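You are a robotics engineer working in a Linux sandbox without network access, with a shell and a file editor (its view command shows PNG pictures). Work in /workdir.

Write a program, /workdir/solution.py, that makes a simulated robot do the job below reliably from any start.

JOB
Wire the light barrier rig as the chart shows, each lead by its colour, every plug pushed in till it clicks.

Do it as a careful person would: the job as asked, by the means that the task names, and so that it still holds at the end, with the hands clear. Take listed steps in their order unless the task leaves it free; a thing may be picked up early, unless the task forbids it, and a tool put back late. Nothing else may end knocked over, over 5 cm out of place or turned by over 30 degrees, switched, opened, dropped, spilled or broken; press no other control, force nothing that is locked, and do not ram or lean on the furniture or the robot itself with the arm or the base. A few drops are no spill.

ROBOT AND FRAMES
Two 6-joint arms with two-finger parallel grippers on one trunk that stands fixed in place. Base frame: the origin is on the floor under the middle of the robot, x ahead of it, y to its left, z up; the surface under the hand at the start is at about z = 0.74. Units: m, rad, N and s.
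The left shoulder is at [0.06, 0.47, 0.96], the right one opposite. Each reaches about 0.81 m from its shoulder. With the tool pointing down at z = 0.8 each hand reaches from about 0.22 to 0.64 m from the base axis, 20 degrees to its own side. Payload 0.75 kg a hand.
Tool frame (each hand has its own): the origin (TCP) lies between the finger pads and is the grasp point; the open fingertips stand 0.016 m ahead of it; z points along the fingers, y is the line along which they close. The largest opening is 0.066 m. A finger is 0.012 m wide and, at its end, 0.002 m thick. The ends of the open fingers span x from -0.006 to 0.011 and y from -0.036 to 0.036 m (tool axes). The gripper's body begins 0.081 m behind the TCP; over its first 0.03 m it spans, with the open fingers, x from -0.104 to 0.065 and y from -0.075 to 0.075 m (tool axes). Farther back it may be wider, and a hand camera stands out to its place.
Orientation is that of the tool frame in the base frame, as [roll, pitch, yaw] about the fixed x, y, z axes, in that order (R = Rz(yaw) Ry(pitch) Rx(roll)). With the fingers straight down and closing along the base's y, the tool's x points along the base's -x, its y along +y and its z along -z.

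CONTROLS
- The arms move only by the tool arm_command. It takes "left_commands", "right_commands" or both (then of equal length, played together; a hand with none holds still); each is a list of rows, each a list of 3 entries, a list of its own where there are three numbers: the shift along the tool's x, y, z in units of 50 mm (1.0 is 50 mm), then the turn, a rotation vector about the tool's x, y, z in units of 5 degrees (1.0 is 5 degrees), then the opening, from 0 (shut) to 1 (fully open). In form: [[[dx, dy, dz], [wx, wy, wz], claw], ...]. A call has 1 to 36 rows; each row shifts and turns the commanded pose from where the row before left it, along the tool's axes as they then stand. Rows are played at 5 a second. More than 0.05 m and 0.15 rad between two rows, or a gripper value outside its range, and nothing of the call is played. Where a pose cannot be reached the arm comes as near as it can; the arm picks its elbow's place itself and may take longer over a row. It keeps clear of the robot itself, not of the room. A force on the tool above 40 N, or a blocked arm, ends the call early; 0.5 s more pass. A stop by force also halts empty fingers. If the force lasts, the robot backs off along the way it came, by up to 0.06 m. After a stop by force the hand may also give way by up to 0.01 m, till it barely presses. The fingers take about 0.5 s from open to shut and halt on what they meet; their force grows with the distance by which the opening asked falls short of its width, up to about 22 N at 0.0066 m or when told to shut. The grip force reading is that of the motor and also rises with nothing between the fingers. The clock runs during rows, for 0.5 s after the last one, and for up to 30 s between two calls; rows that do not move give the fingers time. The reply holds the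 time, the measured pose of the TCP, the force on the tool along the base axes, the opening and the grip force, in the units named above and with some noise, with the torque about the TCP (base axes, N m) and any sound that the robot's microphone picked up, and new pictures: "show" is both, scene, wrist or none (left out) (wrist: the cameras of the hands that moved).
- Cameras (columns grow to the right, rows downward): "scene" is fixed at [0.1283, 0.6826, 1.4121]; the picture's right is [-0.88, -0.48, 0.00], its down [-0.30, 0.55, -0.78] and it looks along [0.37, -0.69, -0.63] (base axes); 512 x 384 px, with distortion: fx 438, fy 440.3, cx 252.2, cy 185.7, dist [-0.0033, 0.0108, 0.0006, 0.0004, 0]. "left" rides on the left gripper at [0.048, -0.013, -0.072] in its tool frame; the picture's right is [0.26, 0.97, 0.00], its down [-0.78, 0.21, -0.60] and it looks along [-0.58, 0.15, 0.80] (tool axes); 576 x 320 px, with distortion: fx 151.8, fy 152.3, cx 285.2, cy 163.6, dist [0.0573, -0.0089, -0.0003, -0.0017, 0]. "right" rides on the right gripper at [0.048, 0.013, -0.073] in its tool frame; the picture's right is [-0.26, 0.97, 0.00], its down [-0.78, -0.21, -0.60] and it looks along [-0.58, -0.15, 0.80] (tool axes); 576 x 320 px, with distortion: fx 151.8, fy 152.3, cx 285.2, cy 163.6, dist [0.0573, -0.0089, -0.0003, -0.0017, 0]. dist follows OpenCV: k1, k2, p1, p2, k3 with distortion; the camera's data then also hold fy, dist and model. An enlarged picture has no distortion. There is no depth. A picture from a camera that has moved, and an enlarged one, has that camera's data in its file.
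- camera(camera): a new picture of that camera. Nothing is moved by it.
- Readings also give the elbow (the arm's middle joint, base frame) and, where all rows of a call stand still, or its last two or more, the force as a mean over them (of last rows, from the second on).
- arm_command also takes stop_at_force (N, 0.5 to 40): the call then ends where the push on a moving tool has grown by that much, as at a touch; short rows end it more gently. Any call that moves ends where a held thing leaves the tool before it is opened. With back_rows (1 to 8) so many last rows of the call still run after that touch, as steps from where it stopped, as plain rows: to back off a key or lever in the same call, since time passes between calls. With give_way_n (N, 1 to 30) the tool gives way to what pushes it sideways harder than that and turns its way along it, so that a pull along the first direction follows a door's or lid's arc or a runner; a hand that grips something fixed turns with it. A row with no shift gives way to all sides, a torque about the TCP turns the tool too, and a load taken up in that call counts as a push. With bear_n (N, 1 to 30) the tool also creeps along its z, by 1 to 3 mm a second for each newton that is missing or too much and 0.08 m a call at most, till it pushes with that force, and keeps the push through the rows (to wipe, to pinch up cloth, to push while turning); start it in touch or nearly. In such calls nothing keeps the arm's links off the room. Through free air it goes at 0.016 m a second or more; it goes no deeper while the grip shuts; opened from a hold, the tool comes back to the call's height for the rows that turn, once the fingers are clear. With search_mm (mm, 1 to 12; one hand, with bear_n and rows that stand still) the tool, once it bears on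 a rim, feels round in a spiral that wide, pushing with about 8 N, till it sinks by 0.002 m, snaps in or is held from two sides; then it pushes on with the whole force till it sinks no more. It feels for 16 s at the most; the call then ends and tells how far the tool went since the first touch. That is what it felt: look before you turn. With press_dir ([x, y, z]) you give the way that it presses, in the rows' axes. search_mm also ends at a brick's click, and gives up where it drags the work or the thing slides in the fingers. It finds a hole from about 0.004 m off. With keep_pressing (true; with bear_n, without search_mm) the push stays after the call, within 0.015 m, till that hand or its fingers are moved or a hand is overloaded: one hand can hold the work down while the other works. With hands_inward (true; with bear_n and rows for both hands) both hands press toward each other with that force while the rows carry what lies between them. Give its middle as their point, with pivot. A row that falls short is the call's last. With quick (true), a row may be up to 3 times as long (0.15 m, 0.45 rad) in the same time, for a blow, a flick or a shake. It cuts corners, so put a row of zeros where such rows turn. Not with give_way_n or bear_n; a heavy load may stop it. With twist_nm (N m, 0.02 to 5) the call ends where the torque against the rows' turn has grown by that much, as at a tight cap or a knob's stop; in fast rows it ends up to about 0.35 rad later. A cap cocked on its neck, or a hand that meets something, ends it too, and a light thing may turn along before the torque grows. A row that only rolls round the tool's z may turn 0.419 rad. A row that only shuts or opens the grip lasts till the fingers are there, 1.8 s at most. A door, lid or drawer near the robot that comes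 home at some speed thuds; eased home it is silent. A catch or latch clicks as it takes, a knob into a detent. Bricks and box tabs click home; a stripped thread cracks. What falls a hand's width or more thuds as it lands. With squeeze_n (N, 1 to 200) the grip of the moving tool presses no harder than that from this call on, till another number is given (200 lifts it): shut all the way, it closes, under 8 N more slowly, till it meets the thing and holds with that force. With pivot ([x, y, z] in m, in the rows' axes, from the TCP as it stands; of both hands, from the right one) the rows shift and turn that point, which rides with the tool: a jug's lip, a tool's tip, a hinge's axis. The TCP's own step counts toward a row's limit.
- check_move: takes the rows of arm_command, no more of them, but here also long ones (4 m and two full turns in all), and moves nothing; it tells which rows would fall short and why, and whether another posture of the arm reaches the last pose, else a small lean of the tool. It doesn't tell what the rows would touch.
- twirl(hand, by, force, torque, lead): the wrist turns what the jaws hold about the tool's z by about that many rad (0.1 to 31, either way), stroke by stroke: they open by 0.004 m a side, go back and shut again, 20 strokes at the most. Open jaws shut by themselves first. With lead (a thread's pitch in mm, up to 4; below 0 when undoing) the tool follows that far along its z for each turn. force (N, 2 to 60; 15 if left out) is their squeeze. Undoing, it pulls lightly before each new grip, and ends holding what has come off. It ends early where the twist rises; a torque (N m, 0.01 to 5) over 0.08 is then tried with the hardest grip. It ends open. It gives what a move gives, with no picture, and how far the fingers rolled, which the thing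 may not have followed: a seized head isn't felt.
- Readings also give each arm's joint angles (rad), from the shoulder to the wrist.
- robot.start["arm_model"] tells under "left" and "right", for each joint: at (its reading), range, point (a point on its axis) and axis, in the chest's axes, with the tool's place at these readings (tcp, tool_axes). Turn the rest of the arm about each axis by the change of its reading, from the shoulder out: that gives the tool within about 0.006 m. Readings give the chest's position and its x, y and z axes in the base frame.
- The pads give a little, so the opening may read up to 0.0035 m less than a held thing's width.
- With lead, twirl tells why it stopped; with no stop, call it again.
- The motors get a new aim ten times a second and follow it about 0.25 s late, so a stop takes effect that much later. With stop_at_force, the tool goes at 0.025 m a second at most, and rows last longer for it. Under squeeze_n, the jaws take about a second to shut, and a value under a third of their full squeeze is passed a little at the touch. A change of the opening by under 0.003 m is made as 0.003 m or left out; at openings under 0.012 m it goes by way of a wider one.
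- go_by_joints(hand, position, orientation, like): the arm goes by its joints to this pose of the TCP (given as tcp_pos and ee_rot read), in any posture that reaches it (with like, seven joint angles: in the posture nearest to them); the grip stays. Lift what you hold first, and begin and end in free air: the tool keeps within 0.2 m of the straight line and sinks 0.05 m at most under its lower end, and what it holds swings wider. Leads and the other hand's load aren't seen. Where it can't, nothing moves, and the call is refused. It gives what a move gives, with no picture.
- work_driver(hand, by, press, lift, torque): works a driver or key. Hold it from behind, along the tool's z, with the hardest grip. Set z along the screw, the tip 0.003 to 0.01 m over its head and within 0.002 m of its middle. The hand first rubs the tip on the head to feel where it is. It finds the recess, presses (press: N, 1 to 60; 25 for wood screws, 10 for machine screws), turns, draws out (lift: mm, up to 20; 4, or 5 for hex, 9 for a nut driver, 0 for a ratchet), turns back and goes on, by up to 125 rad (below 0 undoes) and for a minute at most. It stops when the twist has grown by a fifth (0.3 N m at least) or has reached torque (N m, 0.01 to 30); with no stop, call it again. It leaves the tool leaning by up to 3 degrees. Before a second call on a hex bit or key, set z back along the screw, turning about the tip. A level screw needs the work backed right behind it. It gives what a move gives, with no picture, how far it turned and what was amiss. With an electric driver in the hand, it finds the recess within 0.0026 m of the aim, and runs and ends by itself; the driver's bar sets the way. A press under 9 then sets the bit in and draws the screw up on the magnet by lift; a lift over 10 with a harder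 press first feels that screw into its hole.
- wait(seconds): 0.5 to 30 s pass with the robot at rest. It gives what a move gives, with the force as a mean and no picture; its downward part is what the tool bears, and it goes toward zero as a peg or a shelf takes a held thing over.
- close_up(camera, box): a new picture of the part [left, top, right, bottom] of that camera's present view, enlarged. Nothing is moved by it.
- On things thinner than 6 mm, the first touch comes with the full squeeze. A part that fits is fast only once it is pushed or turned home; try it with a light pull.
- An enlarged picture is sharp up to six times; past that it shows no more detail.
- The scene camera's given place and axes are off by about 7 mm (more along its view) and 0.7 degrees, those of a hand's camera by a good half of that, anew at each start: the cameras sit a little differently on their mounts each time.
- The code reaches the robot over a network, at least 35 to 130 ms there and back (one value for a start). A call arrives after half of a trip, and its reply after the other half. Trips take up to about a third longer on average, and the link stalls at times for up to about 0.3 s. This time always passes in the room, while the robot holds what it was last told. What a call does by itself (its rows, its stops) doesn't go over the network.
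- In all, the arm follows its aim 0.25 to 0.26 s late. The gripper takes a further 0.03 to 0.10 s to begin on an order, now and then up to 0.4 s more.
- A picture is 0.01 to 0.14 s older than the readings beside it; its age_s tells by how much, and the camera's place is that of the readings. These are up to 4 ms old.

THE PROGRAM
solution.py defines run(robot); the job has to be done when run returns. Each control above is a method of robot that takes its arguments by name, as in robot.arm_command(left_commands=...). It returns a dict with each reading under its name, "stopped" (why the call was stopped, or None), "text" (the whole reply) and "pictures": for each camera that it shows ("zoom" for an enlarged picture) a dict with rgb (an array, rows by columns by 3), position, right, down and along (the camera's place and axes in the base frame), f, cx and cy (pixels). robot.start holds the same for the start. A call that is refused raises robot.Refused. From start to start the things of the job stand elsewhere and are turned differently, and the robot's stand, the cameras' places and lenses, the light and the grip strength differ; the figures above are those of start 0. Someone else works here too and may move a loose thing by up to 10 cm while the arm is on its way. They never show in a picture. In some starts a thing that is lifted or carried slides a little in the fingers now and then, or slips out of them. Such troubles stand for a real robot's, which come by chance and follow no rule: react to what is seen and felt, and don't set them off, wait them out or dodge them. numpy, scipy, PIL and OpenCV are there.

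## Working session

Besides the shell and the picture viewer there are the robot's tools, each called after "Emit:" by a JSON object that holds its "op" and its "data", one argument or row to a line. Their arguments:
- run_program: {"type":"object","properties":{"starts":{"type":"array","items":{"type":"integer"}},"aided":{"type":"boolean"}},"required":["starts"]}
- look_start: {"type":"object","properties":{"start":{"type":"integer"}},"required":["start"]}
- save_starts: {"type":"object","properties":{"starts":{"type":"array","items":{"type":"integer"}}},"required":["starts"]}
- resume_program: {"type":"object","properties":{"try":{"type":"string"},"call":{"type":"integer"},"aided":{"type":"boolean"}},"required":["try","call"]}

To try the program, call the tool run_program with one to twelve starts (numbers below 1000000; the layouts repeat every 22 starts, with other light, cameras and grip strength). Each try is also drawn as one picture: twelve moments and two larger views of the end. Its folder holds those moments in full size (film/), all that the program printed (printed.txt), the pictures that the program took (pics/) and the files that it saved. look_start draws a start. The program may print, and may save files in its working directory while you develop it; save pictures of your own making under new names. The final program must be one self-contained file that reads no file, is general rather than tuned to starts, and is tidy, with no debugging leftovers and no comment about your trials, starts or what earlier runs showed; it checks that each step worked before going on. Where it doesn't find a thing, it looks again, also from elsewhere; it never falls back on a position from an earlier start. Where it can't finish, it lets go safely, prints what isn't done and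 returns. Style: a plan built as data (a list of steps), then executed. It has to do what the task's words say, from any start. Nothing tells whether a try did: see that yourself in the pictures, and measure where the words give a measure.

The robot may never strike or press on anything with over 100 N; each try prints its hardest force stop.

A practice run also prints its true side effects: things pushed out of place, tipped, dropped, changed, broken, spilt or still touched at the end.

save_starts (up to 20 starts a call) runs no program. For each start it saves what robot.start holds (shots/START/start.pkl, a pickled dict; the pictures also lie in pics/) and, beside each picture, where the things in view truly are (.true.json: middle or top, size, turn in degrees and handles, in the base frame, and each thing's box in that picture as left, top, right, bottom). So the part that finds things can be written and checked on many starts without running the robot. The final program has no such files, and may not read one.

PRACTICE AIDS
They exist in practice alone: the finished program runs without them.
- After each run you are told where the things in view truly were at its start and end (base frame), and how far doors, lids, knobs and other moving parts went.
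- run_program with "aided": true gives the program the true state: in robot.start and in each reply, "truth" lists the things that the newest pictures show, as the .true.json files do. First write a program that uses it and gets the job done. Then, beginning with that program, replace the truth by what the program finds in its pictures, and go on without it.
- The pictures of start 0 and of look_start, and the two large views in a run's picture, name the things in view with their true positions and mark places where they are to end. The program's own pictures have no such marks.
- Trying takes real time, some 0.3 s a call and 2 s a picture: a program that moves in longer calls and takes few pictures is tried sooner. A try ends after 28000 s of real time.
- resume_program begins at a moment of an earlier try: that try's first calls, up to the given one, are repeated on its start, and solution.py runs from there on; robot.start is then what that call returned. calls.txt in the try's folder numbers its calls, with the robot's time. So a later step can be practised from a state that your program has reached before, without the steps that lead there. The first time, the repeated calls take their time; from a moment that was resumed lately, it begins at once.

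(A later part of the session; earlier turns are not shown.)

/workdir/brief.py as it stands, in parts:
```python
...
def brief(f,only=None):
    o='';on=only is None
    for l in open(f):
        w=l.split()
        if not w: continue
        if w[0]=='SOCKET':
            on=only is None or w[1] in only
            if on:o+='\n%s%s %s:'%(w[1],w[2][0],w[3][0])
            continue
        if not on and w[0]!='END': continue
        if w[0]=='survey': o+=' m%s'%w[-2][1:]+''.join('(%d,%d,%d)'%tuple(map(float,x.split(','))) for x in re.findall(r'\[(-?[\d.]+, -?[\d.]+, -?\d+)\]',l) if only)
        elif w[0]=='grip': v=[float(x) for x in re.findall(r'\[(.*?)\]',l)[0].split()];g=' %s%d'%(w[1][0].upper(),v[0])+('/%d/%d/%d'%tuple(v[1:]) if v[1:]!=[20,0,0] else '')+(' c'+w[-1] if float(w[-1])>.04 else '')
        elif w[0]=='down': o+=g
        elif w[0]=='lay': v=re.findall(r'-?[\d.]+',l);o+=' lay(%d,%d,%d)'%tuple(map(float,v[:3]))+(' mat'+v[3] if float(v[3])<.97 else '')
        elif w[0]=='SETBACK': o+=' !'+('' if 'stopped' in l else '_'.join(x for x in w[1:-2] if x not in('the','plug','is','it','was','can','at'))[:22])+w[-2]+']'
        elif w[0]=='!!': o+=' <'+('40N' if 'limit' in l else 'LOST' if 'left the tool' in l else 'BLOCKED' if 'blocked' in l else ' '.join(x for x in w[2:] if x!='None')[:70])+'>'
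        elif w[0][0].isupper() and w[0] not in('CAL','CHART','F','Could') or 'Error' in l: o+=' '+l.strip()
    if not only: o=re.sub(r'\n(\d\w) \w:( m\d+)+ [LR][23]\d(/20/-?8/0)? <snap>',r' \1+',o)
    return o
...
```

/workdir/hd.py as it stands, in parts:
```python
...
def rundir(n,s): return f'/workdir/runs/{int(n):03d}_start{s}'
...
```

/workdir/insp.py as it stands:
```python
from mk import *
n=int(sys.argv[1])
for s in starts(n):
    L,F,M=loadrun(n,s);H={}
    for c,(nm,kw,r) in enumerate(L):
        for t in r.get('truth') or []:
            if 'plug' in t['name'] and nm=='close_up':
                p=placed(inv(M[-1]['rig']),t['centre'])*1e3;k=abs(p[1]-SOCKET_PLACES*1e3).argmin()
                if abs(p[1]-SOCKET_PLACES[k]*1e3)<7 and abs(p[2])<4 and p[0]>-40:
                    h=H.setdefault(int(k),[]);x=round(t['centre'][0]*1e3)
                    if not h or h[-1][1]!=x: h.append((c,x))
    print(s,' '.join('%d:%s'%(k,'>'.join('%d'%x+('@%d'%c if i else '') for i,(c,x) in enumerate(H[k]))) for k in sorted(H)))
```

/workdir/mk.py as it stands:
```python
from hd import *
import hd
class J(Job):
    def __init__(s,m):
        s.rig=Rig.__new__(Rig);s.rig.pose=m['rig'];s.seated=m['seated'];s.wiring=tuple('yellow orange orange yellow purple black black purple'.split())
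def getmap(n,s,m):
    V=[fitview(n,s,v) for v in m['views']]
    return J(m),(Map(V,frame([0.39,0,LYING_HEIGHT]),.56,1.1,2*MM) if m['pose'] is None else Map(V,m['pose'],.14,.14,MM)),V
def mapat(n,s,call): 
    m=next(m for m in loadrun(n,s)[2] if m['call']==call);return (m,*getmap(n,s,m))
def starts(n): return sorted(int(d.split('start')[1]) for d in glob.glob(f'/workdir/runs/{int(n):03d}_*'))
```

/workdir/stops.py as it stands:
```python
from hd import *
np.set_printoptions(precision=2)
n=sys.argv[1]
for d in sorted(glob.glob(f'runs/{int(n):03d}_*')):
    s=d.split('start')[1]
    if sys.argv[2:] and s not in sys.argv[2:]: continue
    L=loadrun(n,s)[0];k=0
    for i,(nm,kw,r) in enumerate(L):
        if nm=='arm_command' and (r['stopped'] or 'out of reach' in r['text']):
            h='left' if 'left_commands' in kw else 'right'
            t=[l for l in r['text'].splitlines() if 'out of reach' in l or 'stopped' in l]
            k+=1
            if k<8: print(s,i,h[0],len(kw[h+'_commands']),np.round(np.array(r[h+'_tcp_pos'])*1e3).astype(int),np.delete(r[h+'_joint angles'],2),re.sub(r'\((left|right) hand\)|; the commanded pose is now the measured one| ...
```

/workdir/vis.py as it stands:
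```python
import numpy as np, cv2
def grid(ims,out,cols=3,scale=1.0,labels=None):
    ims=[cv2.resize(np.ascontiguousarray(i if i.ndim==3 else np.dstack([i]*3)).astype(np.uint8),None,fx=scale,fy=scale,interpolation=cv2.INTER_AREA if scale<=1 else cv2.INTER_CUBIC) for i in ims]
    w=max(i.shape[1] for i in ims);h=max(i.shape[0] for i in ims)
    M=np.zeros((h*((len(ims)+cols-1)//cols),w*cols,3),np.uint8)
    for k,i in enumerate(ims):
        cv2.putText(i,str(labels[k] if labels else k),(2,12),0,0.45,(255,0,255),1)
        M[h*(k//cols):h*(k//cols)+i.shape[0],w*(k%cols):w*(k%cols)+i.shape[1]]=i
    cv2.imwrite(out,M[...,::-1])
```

Emit:
{"op": "run_program", "data": {
  "starts": [0,6,19,21],
  "aided": true
}}

```text
start 0: the program ran to its end; ended at 710 s after 632 calls; force stops 0; side effects: none; picture: runs/023_start0/film.png
truly, at the start (base frame, m): yellow lead middle [0.324, 0.308, 0.743]; yellow plug middle [0.316, 0.149, 0.747], turned 178.0 degrees; yellow plug middle [0.362, 0.153, 0.747], turned 16.0 degrees; orange lead middle [0.36, -0.143, 0.748]; orange plug middle [0.373, 0.012, 0.747], turned 164.0 degrees; orange plug middle [0.418, 0.004, 0.747], turned -7.0 degrees; black lead middle [0.468, 0.329, 0.743]; black plug middle [0.477, 0.169, 0.747], turned 180.0 degrees; black plug middle [0.522, 0.179, 0.747], turned -176.0 degrees; purple lead middle [0.415, -0.232, 0.743]; purple plug middle [0.32, -0.104, 0.747], turned -158.0 degrees; purple plug middle [0.36, -0.082, 0.747], turned 36.0 degrees
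truly, at the end (base frame, m): yellow lead middle [0.436, 0.194, 0.765]; yellow plug middle [0.545, 0.034, 0.776], turned -86.0 degrees; yellow plug middle [0.545, 0.325, 0.777], turned 89.0 degrees; orange lead middle [0.394, 0.167, 0.755]; orange plug middle [0.545, 0.205, 0.776], turned 91.0 degrees; orange plug middle [0.545, 0.082, 0.776], turned 89.0 degrees; black lead middle [0.392, -0.14, 0.757]; black plug middle [0.545, -0.185, 0.776], turned -89.0 degrees; black plug middle [0.545, -0.063, 0.777], turned 87.0 degrees; purple lead middle [0.41, -0.16, 0.762]; purple plug middle [0.545, -0.016, 0.776], turned -91.0 degrees; purple plug middle [0.545, -0.305, 0.776], turned -89.0 degrees

start 6: the program ran to its end; ended at 667 s after 606 calls; force stops 0; side effects: yellow lead a on the floor; yellow lead b on the floor; picture: runs/023_start6/film.png
truly, at the start (base frame, m): yellow lead middle [0.358, 0.191, 0.743]; yellow plug middle [0.3, 0.043, 0.747], turned 163.0 degrees; yellow plug middle [0.344, 0.031, 0.747], turned 0.0 degrees; orange lead middle [0.357, -0.286, 0.744]; orange plug middle [0.442, -0.151, 0.747], turned -32.0 degrees; orange plug middle [0.469, -0.175, 0.747], turned 6.0 degrees; black lead middle [0.399, 0.26, 0.744]; black plug middle [0.422, 0.1, 0.747], turned 10.0 degrees; black plug middle [0.449, 0.112, 0.747], turned 12.0 degrees; purple lead middle [0.329, -0.235, 0.745]; purple plug middle [0.299, -0.077, 0.747], turned -179.0 degrees; purple plug middle [0.345, -0.077, 0.747], turned 142.0 degrees
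truly, at the end (base frame, m): yellow lead middle [0.213, 0.032, 0.039]; yellow plug middle [0.258, -0.128, 0.018], turned -89.0 degrees; yellow plug middle [0.256, -0.093, 0.007], turned 145.0 degrees; orange lead middle [0.395, 0.148, 0.766]; orange plug middle [0.545, 0.205, 0.776], turned 90.0 degrees; orange plug middle [0.545, 0.082, 0.776], turned 91.0 degrees; black lead middle [0.401, -0.154, 0.765]; black plug middle [0.545, -0.185, 0.777], turned 95.0 degrees; black plug middle [0.545, -0.063, 0.776], turned 93.0 degrees; purple lead middle [0.314, -0.3, 0.694]; purple plug middle [0.24, -0.292, 0.469], turned -89.0 degrees; purple plug middle [0.545, -0.305, 0.776], turned 94.0 degrees

start 19: the program ran to its end; ended at 920 s after 738 calls; force stops 3, the hardest at 40 N; side effects: none; picture: runs/023_start19/film.png
truly, at the start (base frame, m): yellow lead middle [0.239, 0.301, 0.743]; yellow plug middle [0.212, 0.143, 0.747], turned 171.0 degrees; yellow plug middle [0.259, 0.142, 0.747], turned 9.0 degrees; orange lead middle [0.27, -0.149, 0.743]; orange plug middle [0.275, 0.012, 0.747], turned 144.0 degrees; orange plug middle [0.314, -0.011, 0.747], turned -27.0 degrees; black lead middle [0.434, 0.369, 0.743]; black plug middle [0.394, 0.214, 0.747], turned 162.0 degrees; black plug middle [0.44, 0.209, 0.747], turned 166.0 degrees; purple lead middle [0.225, -0.27, 0.743]; purple plug middle [0.187, -0.114, 0.747], turned 178.0 degrees; purple plug middle [0.233, -0.11, 0.747], turned 14.0 degrees; wiring chart middle [0.685, 0.093, 0.873], turned -97.0 degrees
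truly, at the end (base frame, m): yellow lead middle [0.233, 0.297, 0.743]; yellow plug middle [0.216, 0.14, 0.747], turned 177.0 degrees; yellow plug middle [0.231, 0.138, 0.747], turned 2.0 degrees; orange lead middle [0.301, 0.096, 0.761]; orange plug middle [0.445, 0.204, 0.777], turned -101.0 degrees; orange plug middle [0.445, 0.082, 0.776], turned -90.0 degrees; black lead middle [0.297, -0.157, 0.756]; black plug middle [0.446, -0.185, 0.776], turned -92.0 degrees; black plug middle [0.445, -0.062, 0.776], turned 93.0 degrees; purple lead middle [0.276, 0.014, 0.749]; purple plug middle [0.36, 0.157, 0.748], turned -177.0 degrees

start 21: the program ran to its end; ended at 792 s after 681 calls; force stops 1, the hardest at 48 N; side effects: none; picture: runs/023_start21/film.png
truly, at the start (base frame, m): yellow lead middle [0.244, 0.31, 0.743]; yellow plug middle [0.211, 0.154, 0.747], turned 168.0 degrees; yellow plug middle [0.257, 0.151, 0.747], turned 6.0 degrees; orange lead middle [0.469, -0.106, 0.765]; orange plug middle [0.361, 0.003, 0.747], turned -151.0 degrees; orange plug middle [0.398, 0.029, 0.747], turned 37.0 degrees; black lead middle [0.406, 0.343, 0.743]; black plug middle [0.347, 0.2, 0.747], turned 143.0 degrees; black plug middle [0.389, 0.182, 0.747], turned 154.0 degrees; purple lead middle [0.292, -0.306, 0.743]; purple plug middle [0.283, -0.147, 0.747], turned 167.0 degrees; purple plug middle [0.328, -0.151, 0.747], turned 3.0 degrees; wiring chart middle [0.656, 0.068, 0.873], turned -91.0 degrees
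truly, at the end (base frame, m): yellow lead middle [0.25, 0.295, 0.743]; yellow plug middle [0.183, 0.152, 0.748], turned 150.0 degrees; yellow plug middle [0.259, 0.128, 0.747], turned -8.0 degrees; orange lead middle [0.295, 0.178, 0.767]; orange plug middle [0.445, 0.255, 0.776], turned 90.0 degrees; orange plug middle [0.445, 0.132, 0.775], turned 84.0 degrees; black lead middle [0.295, -0.092, 0.76]; black plug middle [0.446, -0.135, 0.776], turned -90.0 degrees; black plug middle [0.445, -0.012, 0.776], turned 88.0 degrees; purple lead middle [0.36, -0.102, 0.769]; purple plug middle [0.445, 0.037, 0.777], turned -92.0 degrees; purple plug middle [0.445, -0.253, 0.776], turned 86.0 degrees
```

```bash
cd /workdir && sed -i "s/elif w\[0\]=='SETBACK'/elif w[0]=='HOIST': o+=' H'+w[2].strip('].')\n        elif w[0]=='SETBACK'/" brief.py && python brief.py 23 | cut -c1-300; cat > sc.py <<'E'
from hd import *
ims=[];lab=[]
for a in sys.argv[4:]:
    s,r=a.split(':');lo,hi=map(int,r.split('-'))
    F=sorted(glob.glob(rundir(sys.argv[3],s)+'/pics/*_scene.png'))[1:]
    for k in range(lo,min(hi+1,len(F))): ims.append(cv2.imread(F[k])[...,::-1]);lab.append(f'{s}:{k}')
vis.grid(ims,'v/a.png',int(sys.argv[1]),float(sys.argv[2]),lab)
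E
python sc.py 3 0.9 23 0:0-11
```

```text
== 023_start0 
6b r: m87 L25 H80 lay(335,-45,-50) m116 R34 <snap>
5b r: m156 L19 lay(335,-45,-50) mat0.95 m180 R25 <snap>
1o l: m220 L25/20/-8/0 H80 <snap>
2o l: m266 R31 c0.17 lay(380,75,25) m290 L40 <snap>
0y l: m329 L72 DRAW H20 lay(380,60,25) m359 L34 DRAW <snap> 3y+
7p r: m438 R31 DRAW H-0 !socket_does_not_show[457] lay(395,-30,-25) 7p+
4p r: m512 R37/20/17/0 lay(380,-75,-25) m535 R34 <snap> HANGS 1 JAM HANGS 2 JAM <BLOCKED> ![610] SEATED 8 END [632 t=710] real 879 cpu 64
== 023_start19 
6b r: m83 L22 H-40 lay(395,-75,-25) m112 R34 <LOST> ![135] HANGS 6 JAM !does_not_go_home[161] HANGS 6 <snap>
5b r: m192 L22 lay(410,-45,-25) m216 R37 <snap>
1o l: m254 L28 H80 <snap> 2o+
0y l: m340 !no_hand_get[342]
0y l: m351 !no_hand_get[353]
0y l: m362 m372 !no_hand_get[375]
3y l: m384 m394 !not_where_seen[397]
3y l: m406 m416 !not_where_seen[419]
3y l: m428 m438 !not_where_seen[441]
7p r: m450 R84/20/8/0 c0.24 DRAW H-20 <LOST> ![461]
7p r: m473 R34 c0.10 H-0 <40N> ![484] lay(380,-60,-25)
7p r: m499 m509 R40 c0.07 H-0 <40N> ![521] lay(380,-15,-25)
4p r: m536 m546 R34 c0.15 H366.8 !does_not_sit_right_in_[563] lay(335,-75,-50)
4p r: m578 R28 c0.13 DRAW <40N> ![606] lay(410,-15,-25) EMPTY 4 4p+ EMPTY 0 HANGS 2 <BLOCKED> ![678] EMPTY 3 HANGS 5 <BLOCKED> ![706] HANGS 6 JAM EMPTY 7 SEATED 5 END [738 t=920] real 1013 cpu 90
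== 023_start21 
6b r: m84 L22 H100 lay(365,-75,-25) m113 R25 <snap>
5b r: m151 L22 lay(365,-75,-25) m175 R25 <snap>
1o l: m214 R31 H40 lay(380,90,25) m243 L34 MISS MISS MISS <snap> 2o+
0y l: m356 !no_hand_get[358]
0y l: m367 !not_where_seen[369]
0y l: m378 m388 !not_where_seen[391]
3y l: m400 m410 !not_where_seen[413]
3y l: m422 m432 L31/20/-8/0 c0.50 !fingers_did_not_close_[441]
3y l: m453 m463 L31/20/-8/0 c0.15 <40N> ![472]
7p r: m484 R34 !fingers_did_not_close_[493]
7p r: m505 R40 c0.09 DRAW H40 <snap>
4p l: m550 !not_where_seen[553]
4p l: m562 R19/-15/35/180 c0.09 lay(320,-135,-50) m586 R16 c0.30 lay(380,75,25) m609 L34 <snap> EMPTY 0 EMPTY 3 HANGS 6 JAM SEATED 6 END [681 t=792] real 870 cpu 89
== 023_start6 
6b r: m86 L22 H-40 lay(395,-60,-50) m115 R34 <snap>
5b r: m156 L22 lay(455,-45,-25) m180 R28 <snap>
1o l: m219 R28 H40 lay(410,75,25) m248 L46 c0.10 DRAW lay(365,15,25) <thud, thud> m273 L34 c0.11 <snap>
2o l: m314 R19 DRAW lay(455,45,25) m339 L34 <snap>
0y l: m379 m389 !no_loose_yellow_shows[389]
0y l: m398 m408 !no_loose_yellow_shows[408]
0y l: m417 m427 !no_loose_yellow_shows[427]
3y l: m436 m446 !no_loose_yellow_shows[446]
3y l: m455 m465 !no_loose_yellow_shows[465]
3y l: m474 m484 !no_loose_yellow_shows[484]
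7p r: m493 R34 H-0 <snap>
4p r: m539 m549 !no_loose_purple_shows[549]
4p r: m558 m568 !no_loose_purple_shows[568]
4p r: m577 m587 !no_loose_purple_shows[587] EMPTY 0 EMPTY 3 EMPTY 4 SEATED 5 END [606 t=667] real 997 cpu 91
```

View /workdir/v/a.png

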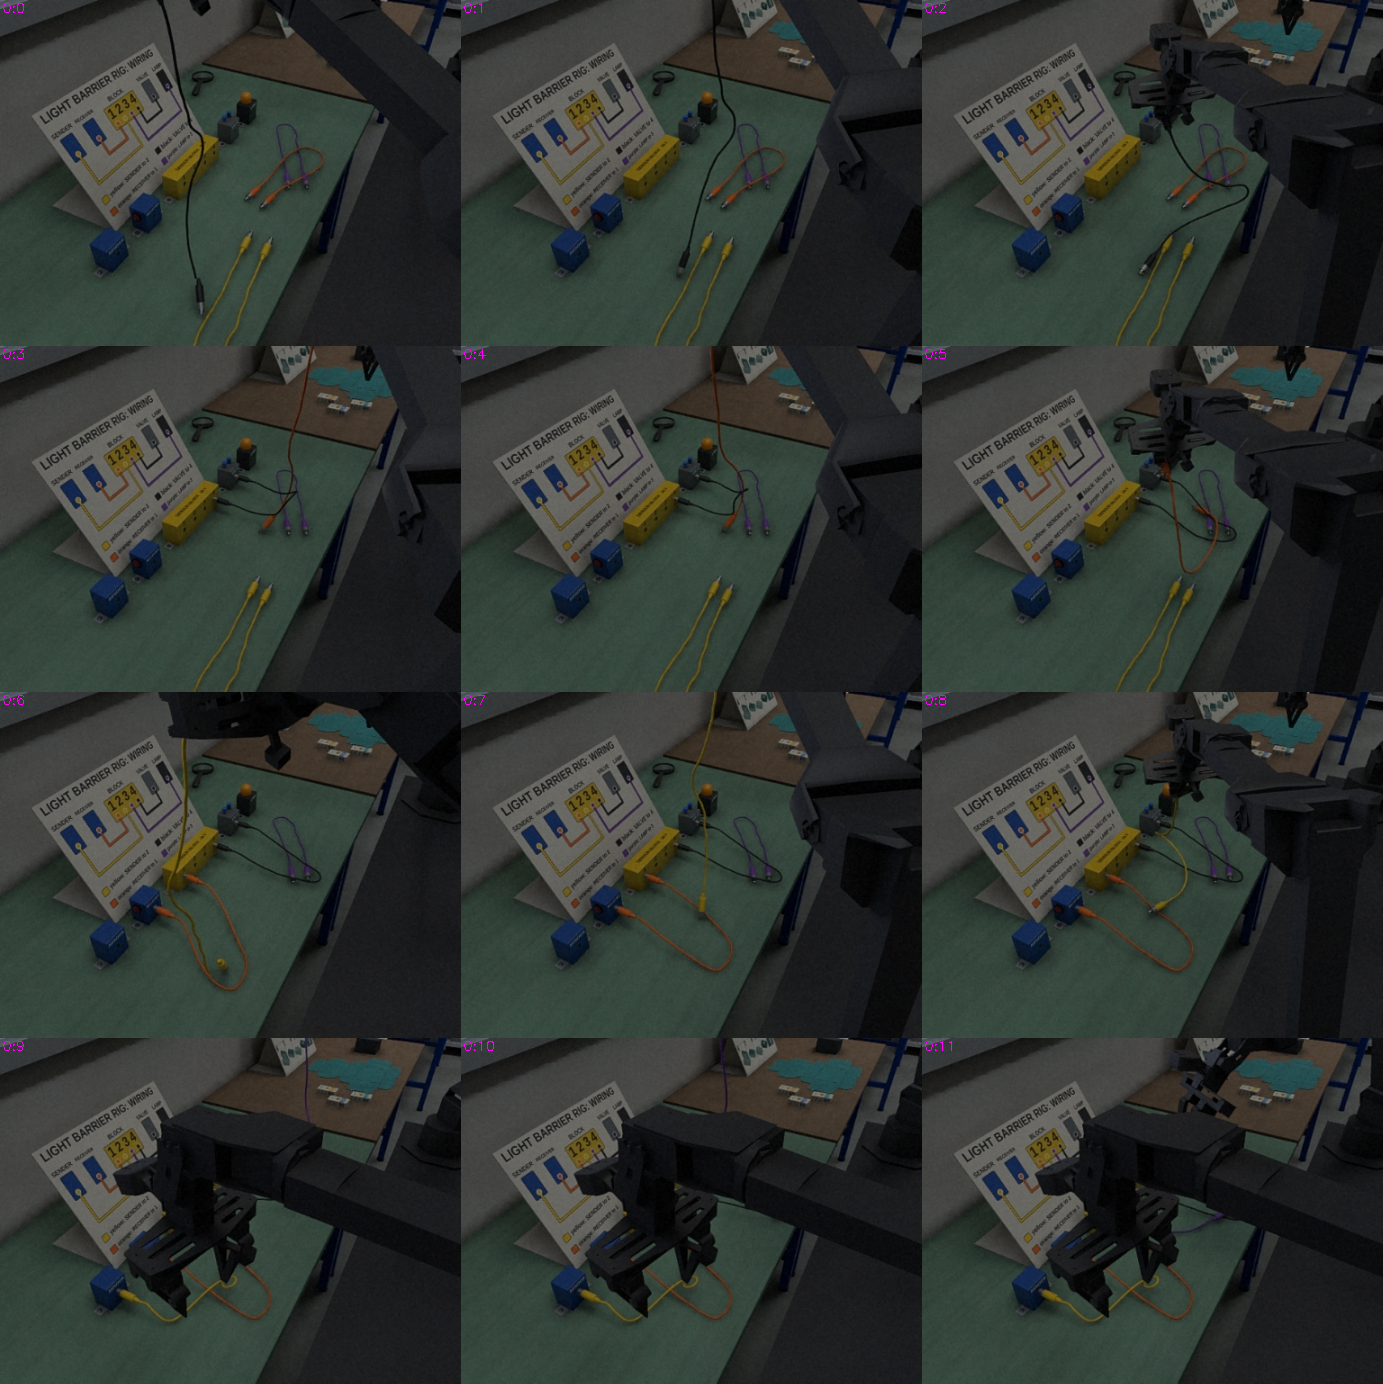

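```bash
cd /workdir && python stops.py 23 0 19 | cut -c1-200; python stops.py 22 19 21 10 6| cut -c1-220; for d in runs/022_start{14,20,21,8,0} runs/023_start{0,19,21}; do echo $d $(grep -h "inspect . \[" $d/out.txt | sed 's/.*inspect \([0-9]\) \[ *\([^ ]*\).*/\1 \2/' | sort -s -k1,1 | awk '{if($1!=p)printf "  %s:",$1; printf " %s",$2; p=$1}'); done; python insp.py 23
```

```text
0 610 l 3 [545  85 786] [ 0.74  1.    0.9  -0.25  1.    0.82] stopped in row 1 : the arm was blocked
19 135 r 1 [ 459 -199  799] [ 0.61  0.68  1.45 -0.04  1.06  0.55] stopped in row 1 : the held thing left the tool
19 461 r 23 [ 269 -314  914] [ 0.3  -0.15  2.33  0.51  1.09 -1.75] stopped in row 7 : the held thing left the tool
19 484 r 16 [ 362    6 1249] [ 1.02  0.14  1.13 -0.06  0.78 -0.04] stopped in row 16 : the force on the tool passed its limit at 40 N 
19 521 r 5 [ 357    7 1259] [ 1.03  0.13  1.13 -0.06  0.76 -0.04] stopped in row 5 : the force on the tool passed its limit at 40 N 
19 606 r 1 [444 -18 788] [ 0.96  0.99  0.91 -0.3   1.14  0.99] stopped in row 1 : the force on the tool passed its limit at 40 N 
19 678 l 1 [446  89 785] [ 0.87  0.76  1.38 -0.35  0.84  1.17] stopped in row 1 : the arm was blocked
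19 706 r 1 [451 -65 786] [ 0.92  0.83  1.24 -0.4   0.92  1.04] stopped in row 1 : the arm was blocked
10 356 r 20 [ 410 -210  843] [ 0.59  0.31  1.97  0.2   0.56 -0.62] stopped in row 5 : the force on the tool passed its limit at 40 N 
19 374 l 16 [219 188 823] [ 0.82  0.36  2.02  0.44  1.09 -0.84] left hand out of reach, approached as far as the arm can: row 16 (row 16: the arm would meet the robot's body; short by 0.017 m and 0.0 rad)
19 395 l 19 [219 202 825] [ 0.8   0.34  2.05  0.43  1.1  -0.85] left hand out of reach, approached as far as the arm can: row 19 (row 19: the arm would meet the robot's body; short by 0.026 m and 0.0 rad)
21 700 r 1 [443 -10 787] [ 0.97  0.95  1.   -0.34  1.01  1.15] stopped in row 1 : the arm was blocked
6 383 l 25 [421  46 885] [ 0.95  0.62  1.27 -0.29  1.02  0.99] stopped in row 5 : the held thing left the tool
6 595 l 8 [435  83 783] [ 0.9   0.72  1.49 -0.45  0.7   1.26] stopped in row 7 : the force on the tool passed its limit at 40 N 
runs/022_start14 13.3 13.3 1: 12.8 11.9 2: 12.9 12.3 3: 12.5 12.4 4: 11.4 11.5 5: 13.9 13.6 6: 11.4 9.9 11.2 7: 10.6 10.7
runs/022_start20 11.6 12. 1: 10.9 11. 2: 12.2 11.1 12.2 3: 12.2 12.8 4: 11.8 12. 5: 13.5 12.6 6: 12.1 7: 8.8 8.9
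runs/022_start21 2: 12. 12.1 4: 11.1 11.2 5: 12.3 10.9 12.6 6: 9.1 9.6 7: 9.8 9.8
runs/022_start8 1: 12.4 12.7 4: 11.3 12.2 5: 13.2 13.7 6: 11.7 10.6 12.1 7: 10.9 10.9
runs/022_start0 10.5 10.4 1: 10.2 10.4 2: 11.2 11.2 3: 11.6 11.2 4: 10.3 10.7 5: 13.3 13. 6: 11.6 12.1 7: 10.4 10.5
runs/023_start0 10.9 10.9 1: 10.8 8.7 10.8 2: 11.3 10.1 11.6 3: 11.4 10.8 4: 10.7 10.7 5: 13.8 13.5 6: 10.8 12.2 7: 10.4 10.4
runs/023_start19 1: 12.1 11.6 2: 11.9 10.6 12.1 4: 11.2 11.4 5: 13.9 12.5 13.5 6: 6.6 7.7 7.9 12.1 10.8 13.
runs/023_start21 1: 12.2 12.6 2: 11.2 11.8 4: 11.1 11.3 5: 12. 13.9 6: 10. 8.5 10.2 7: 8.9 9.3
0 0:545 1:545>543@352>545@591 2:545>544@352>545@615 3:545 4:545 5:545 6:545 7:545
6 1:546>545@332 2:545 5:545 6:545 7:545
19 1:445 2:445>444@563>445@683 4:445 5:445 6:440>441@161>445@183>444@466>443@492>446@734
21 1:445 2:445 4:445 5:445 6:445>444@602>446@677 7:445
```

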